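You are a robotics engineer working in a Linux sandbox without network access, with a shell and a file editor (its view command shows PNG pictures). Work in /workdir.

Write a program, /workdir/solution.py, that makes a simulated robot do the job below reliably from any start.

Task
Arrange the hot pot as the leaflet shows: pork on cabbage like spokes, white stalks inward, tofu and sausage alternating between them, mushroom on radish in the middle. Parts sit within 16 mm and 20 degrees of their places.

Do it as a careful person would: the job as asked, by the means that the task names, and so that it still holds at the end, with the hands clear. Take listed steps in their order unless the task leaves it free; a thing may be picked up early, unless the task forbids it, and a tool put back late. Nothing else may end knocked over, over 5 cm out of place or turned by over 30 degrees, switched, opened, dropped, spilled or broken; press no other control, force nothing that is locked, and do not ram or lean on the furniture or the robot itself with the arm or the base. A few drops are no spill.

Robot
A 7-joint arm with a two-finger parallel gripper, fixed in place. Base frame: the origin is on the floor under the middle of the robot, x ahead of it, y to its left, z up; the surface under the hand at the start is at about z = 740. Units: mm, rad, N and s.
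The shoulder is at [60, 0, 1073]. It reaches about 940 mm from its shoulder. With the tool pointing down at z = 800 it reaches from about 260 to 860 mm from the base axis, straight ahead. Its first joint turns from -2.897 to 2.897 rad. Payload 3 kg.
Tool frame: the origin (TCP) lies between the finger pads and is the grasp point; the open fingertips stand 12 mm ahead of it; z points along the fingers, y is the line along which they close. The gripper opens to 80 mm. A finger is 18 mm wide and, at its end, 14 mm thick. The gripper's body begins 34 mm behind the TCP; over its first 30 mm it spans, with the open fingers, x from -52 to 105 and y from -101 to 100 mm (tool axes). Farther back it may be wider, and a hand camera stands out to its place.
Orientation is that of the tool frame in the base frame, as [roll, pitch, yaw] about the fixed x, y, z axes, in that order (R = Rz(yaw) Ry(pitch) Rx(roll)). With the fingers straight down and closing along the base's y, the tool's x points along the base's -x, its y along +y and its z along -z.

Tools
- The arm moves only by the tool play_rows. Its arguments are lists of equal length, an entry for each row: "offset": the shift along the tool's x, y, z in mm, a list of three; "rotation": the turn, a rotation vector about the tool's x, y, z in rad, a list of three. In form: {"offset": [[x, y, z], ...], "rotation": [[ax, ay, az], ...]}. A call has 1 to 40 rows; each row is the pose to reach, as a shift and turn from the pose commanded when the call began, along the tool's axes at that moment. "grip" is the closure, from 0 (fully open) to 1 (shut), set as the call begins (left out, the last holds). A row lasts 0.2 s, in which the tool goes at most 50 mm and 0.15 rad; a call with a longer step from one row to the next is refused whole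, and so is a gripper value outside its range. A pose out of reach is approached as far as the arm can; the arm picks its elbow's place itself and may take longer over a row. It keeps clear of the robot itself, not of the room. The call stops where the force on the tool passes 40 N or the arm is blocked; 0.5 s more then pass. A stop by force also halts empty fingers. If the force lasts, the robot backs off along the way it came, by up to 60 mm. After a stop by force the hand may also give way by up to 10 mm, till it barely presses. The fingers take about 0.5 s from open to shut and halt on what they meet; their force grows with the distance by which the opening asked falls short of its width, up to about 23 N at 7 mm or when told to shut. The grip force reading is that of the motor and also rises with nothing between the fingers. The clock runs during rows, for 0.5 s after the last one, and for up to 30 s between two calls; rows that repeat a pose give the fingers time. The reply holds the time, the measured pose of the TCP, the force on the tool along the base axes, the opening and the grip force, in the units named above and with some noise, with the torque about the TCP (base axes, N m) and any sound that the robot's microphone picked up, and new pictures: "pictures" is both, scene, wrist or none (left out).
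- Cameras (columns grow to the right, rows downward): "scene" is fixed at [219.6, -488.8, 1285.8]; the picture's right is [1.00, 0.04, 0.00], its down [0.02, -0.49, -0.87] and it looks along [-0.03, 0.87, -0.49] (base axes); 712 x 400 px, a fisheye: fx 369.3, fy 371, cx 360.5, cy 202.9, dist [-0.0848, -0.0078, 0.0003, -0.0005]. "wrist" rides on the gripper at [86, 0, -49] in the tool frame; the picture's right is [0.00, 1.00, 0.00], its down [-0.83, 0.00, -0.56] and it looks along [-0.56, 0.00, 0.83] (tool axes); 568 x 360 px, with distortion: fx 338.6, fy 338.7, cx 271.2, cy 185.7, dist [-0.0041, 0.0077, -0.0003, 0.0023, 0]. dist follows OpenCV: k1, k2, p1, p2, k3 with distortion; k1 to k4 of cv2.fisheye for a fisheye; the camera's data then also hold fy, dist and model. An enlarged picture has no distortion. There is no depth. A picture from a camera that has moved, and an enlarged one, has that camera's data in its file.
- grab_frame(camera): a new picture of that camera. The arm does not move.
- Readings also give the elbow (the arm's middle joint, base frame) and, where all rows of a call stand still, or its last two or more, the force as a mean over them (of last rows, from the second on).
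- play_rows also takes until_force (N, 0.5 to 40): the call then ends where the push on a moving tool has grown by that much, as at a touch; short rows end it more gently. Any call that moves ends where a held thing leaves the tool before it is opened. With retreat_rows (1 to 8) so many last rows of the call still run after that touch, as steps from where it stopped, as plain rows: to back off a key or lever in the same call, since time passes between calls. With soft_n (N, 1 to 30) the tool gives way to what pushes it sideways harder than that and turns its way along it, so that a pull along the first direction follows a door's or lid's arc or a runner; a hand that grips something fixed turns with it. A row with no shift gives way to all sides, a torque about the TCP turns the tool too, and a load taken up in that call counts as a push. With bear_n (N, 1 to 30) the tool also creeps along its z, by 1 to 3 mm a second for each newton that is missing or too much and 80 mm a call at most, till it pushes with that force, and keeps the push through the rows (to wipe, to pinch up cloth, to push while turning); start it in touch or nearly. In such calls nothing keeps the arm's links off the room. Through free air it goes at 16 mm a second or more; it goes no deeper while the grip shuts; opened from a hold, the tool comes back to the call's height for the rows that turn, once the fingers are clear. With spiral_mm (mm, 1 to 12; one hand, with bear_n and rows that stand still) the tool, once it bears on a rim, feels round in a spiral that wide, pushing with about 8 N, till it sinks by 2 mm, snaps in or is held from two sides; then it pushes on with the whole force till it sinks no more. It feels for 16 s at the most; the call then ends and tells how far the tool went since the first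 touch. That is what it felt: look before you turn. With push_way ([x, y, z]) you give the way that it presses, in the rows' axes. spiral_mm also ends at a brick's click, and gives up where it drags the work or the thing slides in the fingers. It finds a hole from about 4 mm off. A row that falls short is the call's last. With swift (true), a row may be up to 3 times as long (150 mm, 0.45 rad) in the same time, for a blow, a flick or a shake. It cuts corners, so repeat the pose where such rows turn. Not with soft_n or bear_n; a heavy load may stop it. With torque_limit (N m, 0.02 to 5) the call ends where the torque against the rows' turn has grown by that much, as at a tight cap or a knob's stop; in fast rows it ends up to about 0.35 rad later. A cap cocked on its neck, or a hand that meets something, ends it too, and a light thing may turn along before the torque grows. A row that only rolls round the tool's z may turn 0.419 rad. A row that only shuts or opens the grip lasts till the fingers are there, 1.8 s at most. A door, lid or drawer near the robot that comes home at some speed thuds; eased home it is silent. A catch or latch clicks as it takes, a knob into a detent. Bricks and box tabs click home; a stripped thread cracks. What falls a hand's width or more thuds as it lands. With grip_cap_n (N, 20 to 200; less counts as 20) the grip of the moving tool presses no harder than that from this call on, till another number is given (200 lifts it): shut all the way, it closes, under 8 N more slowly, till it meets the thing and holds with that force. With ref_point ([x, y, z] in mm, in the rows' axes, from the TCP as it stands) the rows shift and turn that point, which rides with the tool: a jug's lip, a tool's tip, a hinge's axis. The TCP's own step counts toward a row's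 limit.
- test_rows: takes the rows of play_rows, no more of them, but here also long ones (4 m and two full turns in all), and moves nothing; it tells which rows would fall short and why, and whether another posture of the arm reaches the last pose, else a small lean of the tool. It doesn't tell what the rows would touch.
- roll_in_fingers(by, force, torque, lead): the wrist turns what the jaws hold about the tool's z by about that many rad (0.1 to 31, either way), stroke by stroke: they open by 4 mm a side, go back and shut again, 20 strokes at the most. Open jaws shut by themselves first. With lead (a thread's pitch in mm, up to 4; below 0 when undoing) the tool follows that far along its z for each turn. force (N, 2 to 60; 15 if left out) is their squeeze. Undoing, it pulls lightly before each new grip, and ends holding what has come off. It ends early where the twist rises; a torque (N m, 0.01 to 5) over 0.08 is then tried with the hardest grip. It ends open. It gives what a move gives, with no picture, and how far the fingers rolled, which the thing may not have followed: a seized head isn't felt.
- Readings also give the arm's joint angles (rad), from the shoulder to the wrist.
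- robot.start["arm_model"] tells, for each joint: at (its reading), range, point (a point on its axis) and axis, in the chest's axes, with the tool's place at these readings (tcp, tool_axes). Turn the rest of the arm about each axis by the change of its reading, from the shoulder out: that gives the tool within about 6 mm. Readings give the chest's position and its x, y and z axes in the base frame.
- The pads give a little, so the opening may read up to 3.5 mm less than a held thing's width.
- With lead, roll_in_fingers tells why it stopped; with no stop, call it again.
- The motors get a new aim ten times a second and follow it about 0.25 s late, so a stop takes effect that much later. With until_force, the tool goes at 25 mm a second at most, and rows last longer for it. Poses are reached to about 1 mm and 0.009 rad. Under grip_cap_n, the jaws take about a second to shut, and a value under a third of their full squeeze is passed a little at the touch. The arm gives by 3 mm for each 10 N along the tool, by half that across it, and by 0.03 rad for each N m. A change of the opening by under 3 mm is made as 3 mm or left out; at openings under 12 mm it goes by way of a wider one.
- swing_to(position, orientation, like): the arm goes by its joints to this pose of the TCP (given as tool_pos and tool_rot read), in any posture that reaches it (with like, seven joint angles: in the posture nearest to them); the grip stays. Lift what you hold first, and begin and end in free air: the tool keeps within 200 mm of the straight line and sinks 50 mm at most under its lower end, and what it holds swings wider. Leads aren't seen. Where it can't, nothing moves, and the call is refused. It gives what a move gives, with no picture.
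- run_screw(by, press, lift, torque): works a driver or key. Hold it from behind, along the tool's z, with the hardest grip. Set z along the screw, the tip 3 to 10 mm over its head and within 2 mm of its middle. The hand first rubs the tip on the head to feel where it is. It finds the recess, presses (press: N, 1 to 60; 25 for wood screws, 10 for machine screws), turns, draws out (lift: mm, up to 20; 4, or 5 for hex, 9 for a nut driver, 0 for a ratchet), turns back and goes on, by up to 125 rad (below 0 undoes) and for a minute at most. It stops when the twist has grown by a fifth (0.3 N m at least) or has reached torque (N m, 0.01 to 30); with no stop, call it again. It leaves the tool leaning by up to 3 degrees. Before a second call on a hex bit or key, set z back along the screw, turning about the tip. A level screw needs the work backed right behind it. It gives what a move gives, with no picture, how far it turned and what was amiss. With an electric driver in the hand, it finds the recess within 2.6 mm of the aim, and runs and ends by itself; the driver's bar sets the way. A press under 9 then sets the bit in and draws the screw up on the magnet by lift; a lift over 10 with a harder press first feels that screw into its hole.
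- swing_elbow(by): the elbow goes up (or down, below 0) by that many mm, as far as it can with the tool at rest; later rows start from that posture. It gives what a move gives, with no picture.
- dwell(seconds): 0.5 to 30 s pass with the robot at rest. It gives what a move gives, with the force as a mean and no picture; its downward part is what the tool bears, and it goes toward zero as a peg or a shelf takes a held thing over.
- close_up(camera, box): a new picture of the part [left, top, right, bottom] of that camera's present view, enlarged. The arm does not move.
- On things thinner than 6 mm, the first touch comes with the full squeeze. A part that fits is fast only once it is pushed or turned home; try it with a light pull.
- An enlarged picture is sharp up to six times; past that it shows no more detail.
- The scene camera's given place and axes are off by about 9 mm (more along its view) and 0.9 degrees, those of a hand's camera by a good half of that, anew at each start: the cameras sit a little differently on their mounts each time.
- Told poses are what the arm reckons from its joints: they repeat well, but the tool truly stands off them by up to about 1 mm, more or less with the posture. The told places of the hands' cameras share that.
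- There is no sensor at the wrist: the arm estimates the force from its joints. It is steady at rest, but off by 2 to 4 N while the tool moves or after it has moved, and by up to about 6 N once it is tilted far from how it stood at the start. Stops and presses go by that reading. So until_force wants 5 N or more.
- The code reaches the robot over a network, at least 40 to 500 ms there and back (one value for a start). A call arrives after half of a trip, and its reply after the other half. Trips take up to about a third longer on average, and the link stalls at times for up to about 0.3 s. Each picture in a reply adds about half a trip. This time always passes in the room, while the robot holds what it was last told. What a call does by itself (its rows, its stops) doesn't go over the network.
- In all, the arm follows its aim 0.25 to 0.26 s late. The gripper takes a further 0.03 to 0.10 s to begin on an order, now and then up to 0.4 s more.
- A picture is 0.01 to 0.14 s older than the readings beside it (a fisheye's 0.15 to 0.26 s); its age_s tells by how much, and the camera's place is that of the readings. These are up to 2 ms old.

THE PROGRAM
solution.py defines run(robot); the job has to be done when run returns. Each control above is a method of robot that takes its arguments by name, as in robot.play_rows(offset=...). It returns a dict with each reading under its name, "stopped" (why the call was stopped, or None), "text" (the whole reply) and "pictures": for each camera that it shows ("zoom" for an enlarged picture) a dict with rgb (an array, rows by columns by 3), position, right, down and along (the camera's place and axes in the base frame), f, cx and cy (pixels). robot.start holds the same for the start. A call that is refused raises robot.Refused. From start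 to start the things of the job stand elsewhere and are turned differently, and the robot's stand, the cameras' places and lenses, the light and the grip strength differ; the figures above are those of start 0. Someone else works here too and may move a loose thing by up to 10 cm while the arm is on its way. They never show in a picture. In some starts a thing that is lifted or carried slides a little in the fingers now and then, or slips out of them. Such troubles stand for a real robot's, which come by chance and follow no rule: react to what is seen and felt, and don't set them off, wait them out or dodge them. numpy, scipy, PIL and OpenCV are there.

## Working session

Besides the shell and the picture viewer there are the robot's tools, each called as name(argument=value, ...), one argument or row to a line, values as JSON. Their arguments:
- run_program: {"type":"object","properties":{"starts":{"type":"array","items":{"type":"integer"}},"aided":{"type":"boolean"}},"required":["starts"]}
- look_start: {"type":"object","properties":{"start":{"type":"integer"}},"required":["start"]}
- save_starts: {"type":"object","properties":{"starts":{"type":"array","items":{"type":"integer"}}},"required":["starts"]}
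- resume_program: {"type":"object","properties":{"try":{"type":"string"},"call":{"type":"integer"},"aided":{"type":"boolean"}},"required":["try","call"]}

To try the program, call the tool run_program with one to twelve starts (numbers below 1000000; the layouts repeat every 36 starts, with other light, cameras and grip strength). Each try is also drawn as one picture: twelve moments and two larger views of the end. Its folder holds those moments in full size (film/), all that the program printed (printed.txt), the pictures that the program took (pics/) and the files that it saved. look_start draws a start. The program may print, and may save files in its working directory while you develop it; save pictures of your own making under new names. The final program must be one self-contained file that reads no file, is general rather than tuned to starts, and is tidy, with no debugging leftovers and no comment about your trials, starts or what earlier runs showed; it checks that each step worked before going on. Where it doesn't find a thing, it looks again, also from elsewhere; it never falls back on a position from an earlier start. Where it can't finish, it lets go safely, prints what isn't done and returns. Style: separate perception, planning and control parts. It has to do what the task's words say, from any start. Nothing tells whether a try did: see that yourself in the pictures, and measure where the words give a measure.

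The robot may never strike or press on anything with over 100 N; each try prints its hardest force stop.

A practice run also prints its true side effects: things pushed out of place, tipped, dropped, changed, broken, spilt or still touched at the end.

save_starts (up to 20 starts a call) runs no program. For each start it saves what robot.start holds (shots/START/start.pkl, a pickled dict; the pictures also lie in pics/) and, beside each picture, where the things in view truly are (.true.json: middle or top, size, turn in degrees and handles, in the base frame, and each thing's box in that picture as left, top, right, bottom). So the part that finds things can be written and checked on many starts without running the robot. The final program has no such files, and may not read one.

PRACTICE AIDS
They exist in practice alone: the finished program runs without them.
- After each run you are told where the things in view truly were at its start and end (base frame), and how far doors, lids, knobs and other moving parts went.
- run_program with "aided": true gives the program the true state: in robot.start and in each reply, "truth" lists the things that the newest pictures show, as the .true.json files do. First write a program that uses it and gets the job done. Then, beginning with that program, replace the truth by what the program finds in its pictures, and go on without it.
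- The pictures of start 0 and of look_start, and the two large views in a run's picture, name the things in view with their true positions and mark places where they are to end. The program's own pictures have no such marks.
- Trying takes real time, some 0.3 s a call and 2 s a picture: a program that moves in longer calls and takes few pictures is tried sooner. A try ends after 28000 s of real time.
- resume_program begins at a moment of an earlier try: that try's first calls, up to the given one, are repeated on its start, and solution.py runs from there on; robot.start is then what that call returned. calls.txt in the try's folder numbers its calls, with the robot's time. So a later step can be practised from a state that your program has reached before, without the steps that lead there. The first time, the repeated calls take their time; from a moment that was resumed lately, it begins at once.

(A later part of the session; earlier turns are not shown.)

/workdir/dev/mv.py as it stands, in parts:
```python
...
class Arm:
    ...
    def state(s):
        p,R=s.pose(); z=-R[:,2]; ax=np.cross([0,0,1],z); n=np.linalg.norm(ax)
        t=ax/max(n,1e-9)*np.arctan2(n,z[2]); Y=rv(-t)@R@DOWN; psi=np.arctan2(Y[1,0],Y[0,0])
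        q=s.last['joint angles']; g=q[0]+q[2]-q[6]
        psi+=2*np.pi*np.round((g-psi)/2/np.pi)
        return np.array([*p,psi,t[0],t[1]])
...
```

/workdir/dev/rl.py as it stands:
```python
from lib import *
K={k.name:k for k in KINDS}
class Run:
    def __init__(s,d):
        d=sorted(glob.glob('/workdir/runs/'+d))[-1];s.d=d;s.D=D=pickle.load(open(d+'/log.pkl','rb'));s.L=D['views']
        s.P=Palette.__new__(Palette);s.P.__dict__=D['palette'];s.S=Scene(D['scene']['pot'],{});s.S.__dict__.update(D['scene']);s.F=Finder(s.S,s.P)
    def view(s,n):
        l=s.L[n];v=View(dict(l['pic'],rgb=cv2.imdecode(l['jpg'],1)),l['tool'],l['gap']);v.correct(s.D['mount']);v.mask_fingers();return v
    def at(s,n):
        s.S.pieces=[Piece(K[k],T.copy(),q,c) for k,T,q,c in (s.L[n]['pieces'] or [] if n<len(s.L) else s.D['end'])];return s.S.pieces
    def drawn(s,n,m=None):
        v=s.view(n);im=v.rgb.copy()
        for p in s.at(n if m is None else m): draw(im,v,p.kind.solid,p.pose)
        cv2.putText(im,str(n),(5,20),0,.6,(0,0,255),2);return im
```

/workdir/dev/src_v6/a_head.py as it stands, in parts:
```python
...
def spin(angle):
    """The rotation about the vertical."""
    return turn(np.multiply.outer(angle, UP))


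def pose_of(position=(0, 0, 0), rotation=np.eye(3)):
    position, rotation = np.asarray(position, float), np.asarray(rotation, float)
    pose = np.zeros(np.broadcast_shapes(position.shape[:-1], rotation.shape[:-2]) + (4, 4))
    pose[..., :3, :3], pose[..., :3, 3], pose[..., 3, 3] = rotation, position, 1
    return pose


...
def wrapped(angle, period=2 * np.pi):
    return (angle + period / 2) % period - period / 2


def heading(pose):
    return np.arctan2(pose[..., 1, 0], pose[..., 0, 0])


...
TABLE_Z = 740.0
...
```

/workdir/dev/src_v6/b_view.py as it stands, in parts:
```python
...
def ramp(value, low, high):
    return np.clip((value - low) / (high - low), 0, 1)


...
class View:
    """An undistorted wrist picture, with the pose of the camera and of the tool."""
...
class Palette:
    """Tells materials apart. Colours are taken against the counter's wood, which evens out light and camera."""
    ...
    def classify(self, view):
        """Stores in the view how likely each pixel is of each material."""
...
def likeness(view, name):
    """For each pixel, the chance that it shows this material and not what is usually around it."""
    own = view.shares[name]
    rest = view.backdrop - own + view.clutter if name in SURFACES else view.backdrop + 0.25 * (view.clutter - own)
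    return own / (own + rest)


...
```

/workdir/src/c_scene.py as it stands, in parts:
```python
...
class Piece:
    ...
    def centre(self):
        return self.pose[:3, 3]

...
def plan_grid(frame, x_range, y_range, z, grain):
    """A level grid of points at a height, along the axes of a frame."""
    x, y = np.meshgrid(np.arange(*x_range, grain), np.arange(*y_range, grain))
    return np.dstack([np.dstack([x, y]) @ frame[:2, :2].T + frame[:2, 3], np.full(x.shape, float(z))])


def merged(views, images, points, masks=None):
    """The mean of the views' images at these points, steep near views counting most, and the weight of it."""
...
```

View /workdir/runs/044_start30/film.png

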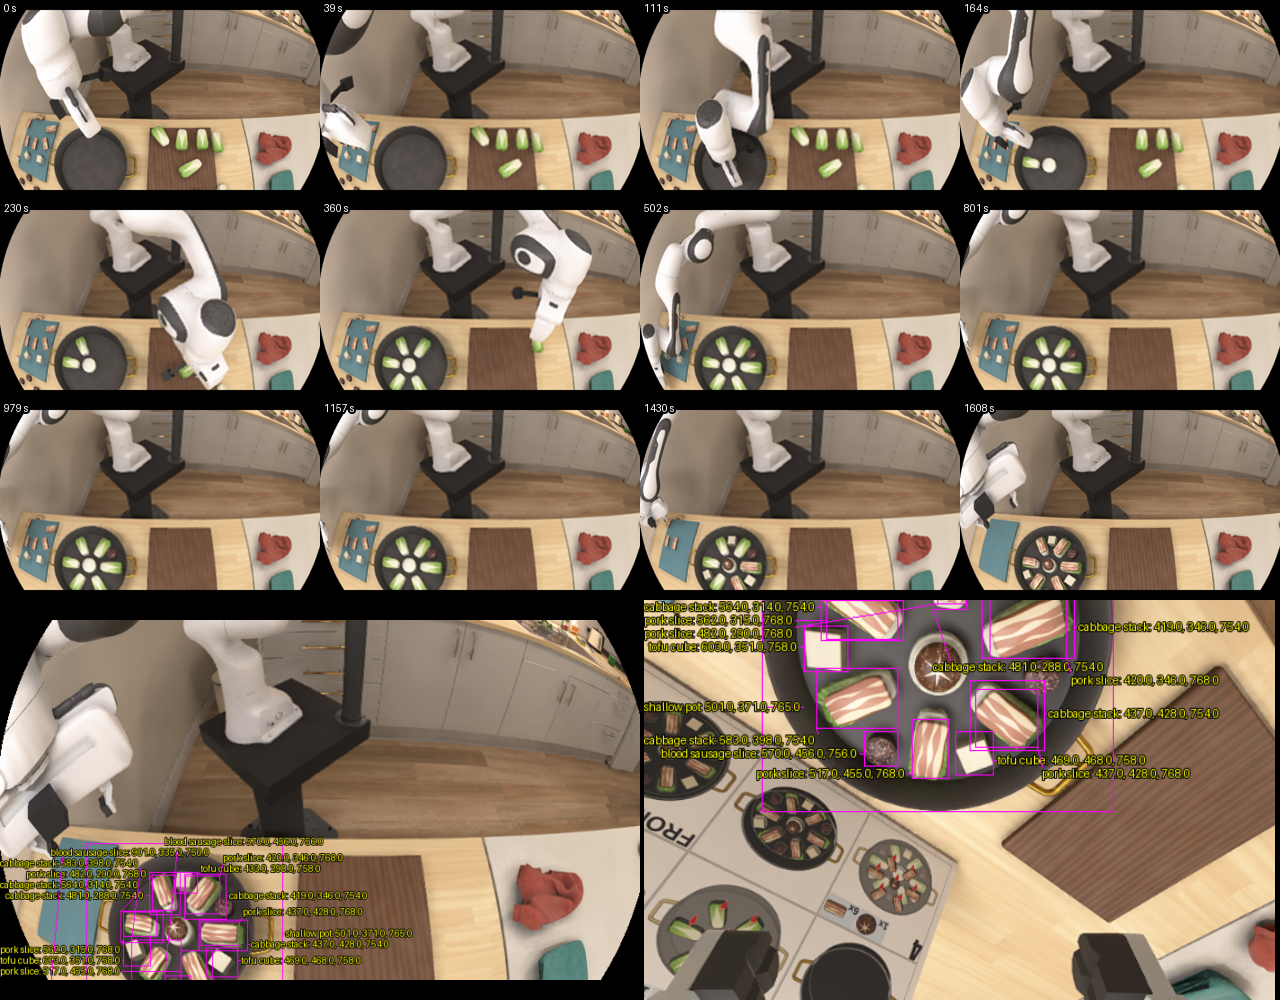

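```bash
cd /workdir; cat src/b_view.py; sed -n 1,45p src/c_scene.py
```

```text
# ======================================================================================================
# Perception
# ======================================================================================================

def ramp(value, low, high):
    return np.clip((value - low) / (high - low), 0, 1)


def blur(image, sigma):
    return cv2.GaussianBlur(image, (0, 0), sigma)


def gradient(image):
    return cv2.Sobel(image, cv2.CV_32F, 1, 0, scale=1 / 8), cv2.Sobel(image, cv2.CV_32F, 0, 1, scale=1 / 8)


def tool_pose(reading):
    return pose_of(reading["tool_pos"], Rotation.from_euler("xyz", reading["tool_rot"]).as_matrix())


class View:
    """An undistorted wrist picture, with the pose of the camera and of the tool."""

    def __init__(self, picture, tool, gap):
        self.lens = np.array([[picture["f"], 0, picture["cx"]],
                              [0, picture.get("fy", picture["f"]), picture["cy"]], [0, 0, 1]])
        self.rgb = np.ascontiguousarray(picture["rgb"])
        self.valid = np.ones(self.rgb.shape[:2], np.uint8)
        if picture.get("dist") is not None:
            maps = cv2.initUndistortRectifyMap(self.lens, np.array(picture["dist"], float), None, self.lens,
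                                               self.valid.shape[::-1], cv2.CV_32FC1)
            self.rgb = cv2.remap(self.rgb, *maps, cv2.INTER_CUBIC, borderMode=cv2.BORDER_REPLICATE)
            self.valid = cv2.remap(self.valid, *maps, cv2.INTER_NEAREST)
        axes = np.column_stack([picture["right"], picture["down"], picture["along"]])
        self.told = self.camera = pose_of(apply(tool, [CAMERA_PLACE])[0], Rotation.from_matrix(axes).as_matrix())
        self.tool, self.gap = tool, gap
        self.shares = None

    @property
    def eye(self):
        return self.camera[:3, 3]

    def correct(self, mount):
        """Takes into account by what shift and turn the camera is off its told place."""
        self.camera = self.told @ pose_of(mount[:3], turn(mount[3:6]))

    def project(self, points):
        image = (points - self.eye) @ self.camera[:3, :3] @ self.lens.T
        return image[..., :2] / np.maximum(image[..., 2:], 1e-3)

    def onto_plane(self, pixels, z):
        rays = np.column_stack([pixels, np.ones(len(pixels))]) @ np.linalg.inv(self.lens).T @ self.camera[:3, :3].T
        return self.eye[:2] + rays[:, :2] * (z - self.eye[2]) / np.minimum(rays[:, 2:], -1e-3)

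    def sample(self, image, points):
        """The image's values where a 2-D array of points appears; 0 outside the picture."""
        pixels = np.clip(self.project(points), -1e4, 1e4).astype(np.float32)
        return cv2.remap(image, pixels[..., 0], pixels[..., 1], cv2.INTER_LINEAR)

    def covered_by(self, corners, margin=0):
        """The mask of the pixels that a convex body with these corners covers."""
        depth = (corners - self.eye) @ self.camera[:3, 2] - 10
        cuts = [a + (b - a) * da / (da - db) for a, da in zip(corners, depth) if da > 0
                for b, db in zip(corners, depth) if db <= 0]
        mask = np.zeros_like(self.valid)
        if (depth > 0).any():
            outline = cv2.convexHull(self.project(np.vstack([corners[depth > 0], *cuts])).round().astype(np.int32))
            cv2.fillConvexPoly(mask, outline, 1)
            if margin:
                cv2.polylines(mask, [outline], True, 1, 2 * margin)
        return mask > 0

    def mask(self, corners, margin):
        self.valid[self.covered_by(corners, margin)] = 0

    def mask_fingers(self):
        for side, part in itertools.product((1, -1), FINGER_PARTS):
            self.mask(apply(self.tool, (part + (0, self.gap / 2, 0)) * (1, side, 1)), 3)


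class Palette:
    """Tells materials apart. Colours are taken against the counter's wood, which evens out light and camera."""

    def __init__(self, views):
        pixels = np.vstack([blur(v.rgb, 1)[::4, ::4].reshape(-1, 3) for v in views]).astype(float) + 1
        green = pixels[:, 1]
        red, blue = np.log(pixels[:, 0] / green), np.log(pixels[:, 2] / green)
        wood = (green > 90) & (-0.6 < blue) & (blue < -0.1) & (-0.08 < red) & (red < 0.35)
        usual = np.median(blue[wood & (green > 150) & (green < 215)])
        wood &= (usual - 0.15 < blue) & (blue < usual + 0.06 + 0.003 * np.maximum(green - 200, 0))
        self.level = np.median(green[wood])
        bins = [(level, wood & (abs(green - level) <= 4)) for level in range(100, 256, 8)]
        levels, reds, blues = np.array([(level, np.median(red[members]), np.median(blue[members]))
                                        for level, members in bins if members.sum() > 60]).T
        scale = np.arange(256.0)
        unclipped = levels * np.exp(reds) < 250
        self.red = scale * np.exp(np.interp(scale, levels[unclipped], reds[unclipped]))
        self.blue = scale * np.exp(np.interp(scale, levels, blues))
        self.unit = np.maximum(scale - self.blue, 8) + 4

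    def features(self, rgb):
        """How much redder and bluer these colours are than wood of the same brightness."""
        green = rgb[..., 1].round().astype(int)
        return ((rgb[..., 0] - np.minimum(self.red[green], 255)) / self.unit[green],
                (rgb[..., 2] - self.blue[green]) / self.unit[green])

    def classify(self, view):
        """Stores in the view how likely each pixel is of each material."""
        rgb = blur(view.rgb.astype(np.float32), 0.7)
        green = rgb[..., 1].round().astype(np.uint8)
        brightness = np.log((np.arange(256) + 4) / self.level)
        glare = 1 + ramp(np.arange(256), 235, 255)
        view.shares = {}
        for name, shades in COLOURS.items():
            view.shares[name] = 0
            for (red, blue, light), spread in shades:
                red_spread, blue_spread = (np.hypot(s * self.unit * glare, 1.5) for s in spread[:2])
                tables = [np.minimum(self.red + red * self.unit, 255), 1 / red_spread,
                          np.minimum(self.blue + blue * self.unit, 255), 1 / blue_spread,
                          ((brightness - light) / spread[2]) ** 2]
                red_mean, red_gain, blue_mean, blue_gain, miss = (cv2.LUT(green, np.float32(t)) for t in tables)
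                miss += ((rgb[..., 0] - red_mean) * red_gain) ** 2 + ((rgb[..., 2] - blue_mean) * blue_gain) ** 2
                view.shares[name] += np.float32(1 / len(shades) / np.prod(spread)) / (1 + miss / 8) ** 5.5
        view.backdrop = sum(view.shares[name] for name in SURFACES) + 0.02
        view.clutter = sum(view.shares[kind.name] for kind in KINDS)


def likeness(view, name):
    """For each pixel, the chance that it shows this material and not what is usually around it."""
    own = view.shares[name]
    rest = view.backdrop - own + view.clutter if name in SURFACES else view.backdrop + 0.25 * (view.clutter - own)
    return own / (own + rest)


class Patch:
    """The part of a view around one thing, seen head on and prepared for scoring outlines of that thing."""

    def __init__(self, view, chance, valid, centre, reach, grain=0.6):
        along = (centre - view.eye) / np.linalg.norm(centre - view.eye)
        right = np.cross(view.camera[:3, 1], along)
        right /= np.linalg.norm(right)
        self.axes = np.column_stack([right, np.cross(along, right), along])
        self.eye, self.half, self.grain = view.eye, int(reach / grain), grain
        self.focal = np.linalg.norm(centre - view.eye) / grain
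        lens = np.array([[self.focal, 0, self.half], [0, self.focal, self.half], [0, 0, 1]])
        to_view = view.lens @ view.camera[:3, :3].T @ self.axes @ np.linalg.inv(lens)

        def warp(image, border=cv2.BORDER_REPLICATE):
            return cv2.warpPerspective(image, to_view, (2 * self.half + 1,) * 2,
                                       flags=cv2.INTER_LINEAR | cv2.WARP_INVERSE_MAP, borderMode=border)

        valid = warp(valid.astype(np.float32), cv2.BORDER_CONSTANT)
        valid[[0, -1]] = valid[:, [0, -1]] = 0
        seen = cv2.erode(valid, np.ones((7, 7)), borderValue=0)
        self.chance = warp(chance)
        inward = sum(np.dstack(gradient(blur(self.chance * valid, s) / (blur(valid, s) + 1e-3))) * s * 2.5 * share
                     for s, share in ((1.7, 0.35), (4, 0.35), (9, 0.3)))
        logs = np.log(blur(warp(view.rgb).astype(np.float32), 1.2) + 25)
        red, green, blue = np.moveaxis(logs, -1, 0)
        gx, gy = gradient(np.dstack([green, 2 * (red - green), 2 * (blue - green)]))
        energy = (gx ** 2 + gy ** 2).sum(axis=2)
        scale = 1 / np.sqrt((energy + 1e-5) * (2 * blur(energy, 4) + 4e-4))
        across = np.dstack([(gx ** 2 - gy ** 2).sum(axis=2) * scale, 2 * (gx * gy).sum(axis=2) * scale])
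        self.field = np.dstack([inward, across, np.ones_like(seen)]) * seen[..., None]
        self.grey = np.dstack([blur(np.ascontiguousarray(green), 1.2), np.ones_like(seen)]) * seen[..., None]

    def pixels(self, flat):
        index = np.clip(flat * self.focal + self.half + 0.5, 0, 2 * self.half).astype(int)
        return index[..., 1], index[..., 0]

    def pattern(self, solid, poses):
        """For each pose, the pattern on the body's top, with no mean and a length of 1 if it is distinct."""
        points = (apply(poses, solid.top) - self.eye) @ self.axes
        grey, seen = np.moveaxis(self.grey[self.pixels(points[..., :2] / points[..., 2:])], -1, 0)
        grey = grey - seen * (grey.sum(axis=1) / (seen.sum(axis=1) + 1e-6))[:, None]
        shown = ramp(-poses[:, :3, 2] @ self.axes[:, 2], 0.1, 0.3)
        return grey * (shown / np.sqrt((grey ** 2).sum(axis=1) + 0.04 ** 2 * len(solid.top)))[:, None]

    def match(self, solid, poses):
        """For each pose: how well the picture bears out the body's outline, and the share of it that is in view."""
        rotations = self.axes.T @ poses[:, :3, :3]
        centres = (poses[:, :3, 3] - self.eye) @ self.axes
        eyes = -np.einsum("nij,ni->nj", rotations, centres)
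        facing = eyes @ solid.planes[:, :3].T + solid.planes[:, 3] > 0
        first, second = facing[:, solid.sides[:, 0]], facing[:, solid.sides[:, 1]]
        which, edge = np.nonzero((first != second) | (first & solid.sharp))
        outline = (first != second)[which, edge]
        points = np.einsum("mij,mj->mi", rotations[which], solid.middles[edge]) + centres[which]
        spans = np.einsum("mij,mj->mi", rotations[which], solid.spans[edge])
        flat = points[:, :2] / points[:, 2:]
        tangent = (spans[:, :2] - flat * spans[:, 2:]) / points[:, 2:]
        length = np.linalg.norm(tangent, axis=1) + 1e-12
        nx, ny = tangent[:, 1] / length, -tangent[:, 0] / length
        inside = (centres[:, :2] / centres[:, 2:])[which] - flat
        sign = np.sign(nx * inside[:, 0] + ny * inside[:, 1]) * outline
        values = self.field[self.pixels(flat)]
        colour = sign * (values[:, 0] * nx + values[:, 1] * ny)
        edges = (values[:, 2] * (nx * nx - ny * ny) + values[:, 3] * 2 * nx * ny) * np.where(outline, 0.35, 0.25)
        girth = np.bincount(which, length * outline, len(poses)) + 1e-9
        return (np.bincount(which, (colour + edges) * length, len(poses)) / girth,
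                np.bincount(which, values[:, 4] * length * outline, len(poses)) / girth)


def evolve(score, population, rounds, rng):
    """Differential evolution. Returns the best member and its score."""
    scores = score(population)
    for _ in range(rounds):
        count = len(population)
        leaders = population[np.argsort(-scores)[rng.integers(max(count // 6, 1), size=count)]]
        a, b = population[rng.integers(count, size=(2, count))]
        trial = population + rng.uniform(0.3, 0.9, (count, 1)) * (leaders - population + a - b)
        trial = np.where(rng.random(trial.shape) < 0.85, trial, population)
        trial_scores = score(trial)
        better = trial_scores > scores
        population[better], scores[better] = trial[better], trial_scores[better]
    return population[scores.argmax()], scores.max()


ON_SIDE = turn([np.pi / 2, 0, 0])


@dataclass(eq=False)
class Piece:
    """A piece of food: where it is believed to be, how well that is borne out, and what was tried with it."""
    kind: Kind
    pose: np.ndarray
    quality: float = 0.0
    seen_closely: bool = False
    setbacks: int = 0
    alarms: int = 0
    times_aside: int = 0
    times_drawn: int = 0
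    times_stuck: int = 0
    failed_at: tuple = ()  # poses of the hand that did not work out with this piece

    @property
    def centre(self):
        return self.pose[:3, 3]

    @property
    def tilt(self):
        return angle_between(self.pose[:3, 2], UP)

    @property
    def lie(self):
        """The turn that takes the piece from upright to the face that it lies on."""
        sides = ON_SIDE @ spin(np.arange(20) * np.pi / 10)[::5 if self.kind.symmetry else 1]
        return sides[(sides[:, 2] @ self.pose[2, :3]).argmax()] if self.tilt > 1 else np.eye(3)

    @property
    def on_edge(self):
        """Whether it stands on a narrow side, and is of a kind that can't be carried like that."""
        return self.tilt > 1 and not self.kind.grips[2]

    def gap_to(self, other):
        return self.kind.solid.distance(self.pose, apply(other.pose, other.kind.solid.middles)).min()

    def moved(self, shift):
        return replace(self, pose=shifted(self.pose, shift))
```

```bash
cd /workdir; cp -r src dev/src_v7
cat > dev/r1.py <<'E'
from rl import *
from multiprocessing import Pool
def counter_pose(views, centre):
    woods=[likeness(v, "wood") * 0.5 + ramp(v.rgb[..., 1] / np.percentile(v.rgb[..., 1], 90), 0.3, 0.7) * 0.5 for v in views]
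    out=[]
    az=np.arctan2(centre[1],centre[0]-60)
    angs=np.radians(np.arange(-120,121,3))
    for a in angs:
        frame=pose_of([*centre,TABLE_Z],spin(az+np.pi+a))
        wood,w=merged(views,woods,plan_grid(frame,(150,360),(-500,500),TABLE_Z,5))
        seen=np.minimum(w[:,:-3],w[:,3:])>0.01
        out.append((((wood[:, :-3] - wood[:, 3:]) * seen).mean(axis=0)).max())
    return az,angs,np.array(out)
def job(dd):
    R=Run(dd[5:]);S=R.S
    ns=[n for n,l in enumerate(R.L[:14]) if l['by']=='view_from_above'][-9:]
    V=[]
    for n in ns[:4]:
        l=R.L[n];V.append(View(dict(l['pic'],rgb=cv2.imdecode(l['jpg'],1)),l['tool'],l['gap']))
    P=Palette(V)
    for v in V:P.classify(v)
    az,angs,o=counter_pose(V,S.counter[:2,3])
    n=S.borders['front'][0];true=wrapped(np.arctan2(n[1],n[0])-az-np.pi)
    far=abs(angs-true)>0.25
    return dd[5:],np.degrees(true),np.degrees(angs[o.argmax()]-true),o.max(),o[far].max(),np.degrees(angs[far][o[far].argmax()]),o[far&(abs(angs)<1.05)].max(),np.degrees(wrapped(heading(S.counter)-np.arctan2(n[1],n[0])-np.pi/2))
if __name__=='__main__':
    with Pool(2) as p:
        for r in p.map(job,sorted(glob.glob('runs/03[4-7]_*')+glob.glob('runs/043_*'))): print('%s true %4.0f err %4.0f best %.2f other %.2f at %4.0f in60 %.2f potyaw %.0f'%r)
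E
export OMP_NUM_THREADS=1 OPENBLAS_NUM_THREADS=1; time python3 dev/r1.py
```

```text
034_start51 true    5 err    1 best 0.41 other 0.18 at  -87 in60 0.11 potyaw 1
034_start54 true   -0 err    0 best 0.49 other 0.16 at  -93 in60 0.07 potyaw -0
034_start55 true    5 err    1 best 0.42 other 0.24 at  -84 in60 0.08 potyaw -2
034_start72 true   10 err   -1 best 0.38 other 0.22 at  -75 in60 0.09 potyaw 0
034_start73 true    0 err   -0 best 0.51 other 0.17 at  -90 in60 0.08 potyaw 0
034_start74 true   -5 err    2 best 0.29 other 0.15 at   87 in60 0.14 potyaw 0
034_start76 true   17 err    1 best 0.40 other 0.21 at  -72 in60 0.08 potyaw 1
034_start77 true  -11 err    2 best 0.43 other 0.17 at -105 in60 0.11 potyaw 2
034_start80 true   21 err   -0 best 0.37 other 0.17 at  -72 in60 0.11 potyaw 0
034_start81 true   12 err    0 best 0.31 other 0.18 at  -81 in60 0.08 potyaw 0
034_start82 true    6 err   -0 best 0.61 other 0.26 at  -90 in60 0.08 potyaw 0
034_start83 true    1 err   -1 best 0.45 other 0.23 at   90 in60 0.10 potyaw -1
035_start108 true   10 err   -1 best 0.43 other 0.21 at  -75 in60 0.08 potyaw 0
035_start109 true    0 err   -0 best 0.49 other 0.16 at  -87 in60 0.06 potyaw 0
035_start110 true   -5 err   -1 best 0.39 other 0.12 at  -93 in60 0.10 potyaw 0
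035_start111 true   13 err   -1 best 0.34 other 0.16 at  -81 in60 0.11 potyaw 0
035_start112 true   17 err    1 best 0.39 other 0.21 at  -72 in60 0.09 potyaw 0
035_start115 true   10 err   -1 best 0.50 other 0.21 at  -81 in60 0.10 potyaw 1
035_start117 true   12 err    0 best 0.27 other 0.14 at  102 in60 0.08 potyaw -0
035_start118 true    6 err   -0 best 0.48 other 0.27 at  -87 in60 0.08 potyaw 0
035_start119 true    0 err   -0 best 0.50 other 0.21 at   90 in60 0.12 potyaw 0
035_start123 true    5 err   -2 best 0.39 other 0.13 at  -87 in60 0.13 potyaw 1
035_start124 true   32 err   -2 best 0.33 other 0.18 at  -63 in60 0.11 potyaw 0
035_start126 true    0 err   -0 best 0.45 other 0.19 at  -90 in60 0.07 potyaw 0
036_start113 true  -11 err   -1 best 0.36 other 0.19 at -105 in60 0.13 potyaw 2
036_start114 true   32 err    1 best 0.45 other 0.17 at  -48 in60 0.17 potyaw 0
036_start116 true   21 err   -0 best 0.48 other 0.19 at  -72 in60 0.07 potyaw 0
036_start120 true   18 err   -0 best 0.44 other 0.20 at  -72 in60 0.08 potyaw -1
036_start121 true   17 err    1 best 0.42 other 0.16 at  -72 in60 0.08 potyaw -0
036_start122 true   13 err   -1 best 0.50 other 0.20 at  -78 in60 0.08 potyaw -3
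036_start125 true   11 err    1 best 0.43 other 0.20 at  -81 in60 0.07 potyaw -2
036_start127 true    5 err   -2 best 0.41 other 0.26 at  -84 in60 0.08 potyaw -2
036_start128 true   -0 err    0 best 0.45 other 0.26 at  -90 in60 0.12 potyaw 3
036_start129 true  -11 err   -1 best 0.35 other 0.19 at -102 in60 0.13 potyaw -1
036_start145 true    0 err   -0 best 0.46 other 0.26 at  -87 in60 0.09 potyaw 0
036_start88 true   32 err    1 best 0.37 other 0.18 at  -63 in60 0.16 potyaw 0
037_start144 true   10 err   -1 best 0.40 other 0.22 at  -75 in60 0.09 potyaw 0
037_start146 true   -5 err   -1 best 0.36 other 0.21 at  -93 in60 0.13 potyaw 0
037_start147 true   13 err   -1 best 0.40 other 0.18 at  -81 in60 0.11 potyaw 0
037_start150 true   32 err    1 best 0.39 other 0.20 at  -51 in60 0.20 potyaw 0
037_start151 true   10 err   -1 best 0.30 other 0.14 at  -78 in60 0.07 potyaw 1
037_start154 true    6 err   -0 best 0.56 other 0.24 at  -87 in60 0.08 potyaw -0
037_start155 true    0 err    3 best 0.24 other 0.18 at  -90 in60 0.10 potyaw -0
037_start159 true    5 err    1 best 0.40 other 0.18 at  -84 in60 0.12 potyaw 2
037_start160 true   32 err   -2 best 0.44 other 0.22 at  -63 in60 0.17 potyaw 0
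037_start162 true   -0 err    0 best 0.39 other 0.23 at  -90 in60 0.08 potyaw 0
037_start163 true    4 err   -1 best 0.41 other 0.21 at  -84 in60 0.07 potyaw -2
037_start181 true    0 err   -0 best 0.40 other 0.15 at   96 in60 0.08 potyaw -0
043_start144 true   10 err   -1 best 0.40 other 0.22 at  -75 in60 0.09 potyaw -0
043_start225 true   12 err    0 best 0.39 other 0.19 at  -78 in60 0.07 potyaw 0
043_start336 true   19 err   -1 best 0.45 other 0.20 at  -69 in60 0.08 potyaw -2
043_start399 true   13 err   -1 best 0.43 other 0.20 at  -81 in60 0.14 potyaw 0
043_start435 true   13 err   -1 best 0.49 other 0.18 at  -81 in60 0.08 potyaw -1
043_start576 true   10 err   -1 best 0.35 other 0.28 at  -75 in60 0.08 potyaw -0
043_start588 true   19 err   -1 best 0.25 other 0.17 at  -72 in60 0.07 potyaw -2
043_start624 true   19 err   -1 best 0.36 other 0.16 at  -72 in60 0.08 potyaw -2
043_start720 true   10 err   -1 best 0.44 other 0.24 at  -75 in60 0.07 potyaw 0
043_start792 true   11 err   -2 best 0.32 other 0.15 at  -75 in60 0.07 potyaw 0
043_start795 true   13 err   -1 best 0.45 other 0.21 at  -81 in60 0.10 potyaw 0
043_start903 true   13 err   -1 best 0.46 other 0.25 at  -81 in60 0.09 potyaw 0
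real	0m21.909s
user	0m34.482s
sys	0m2.832s
```

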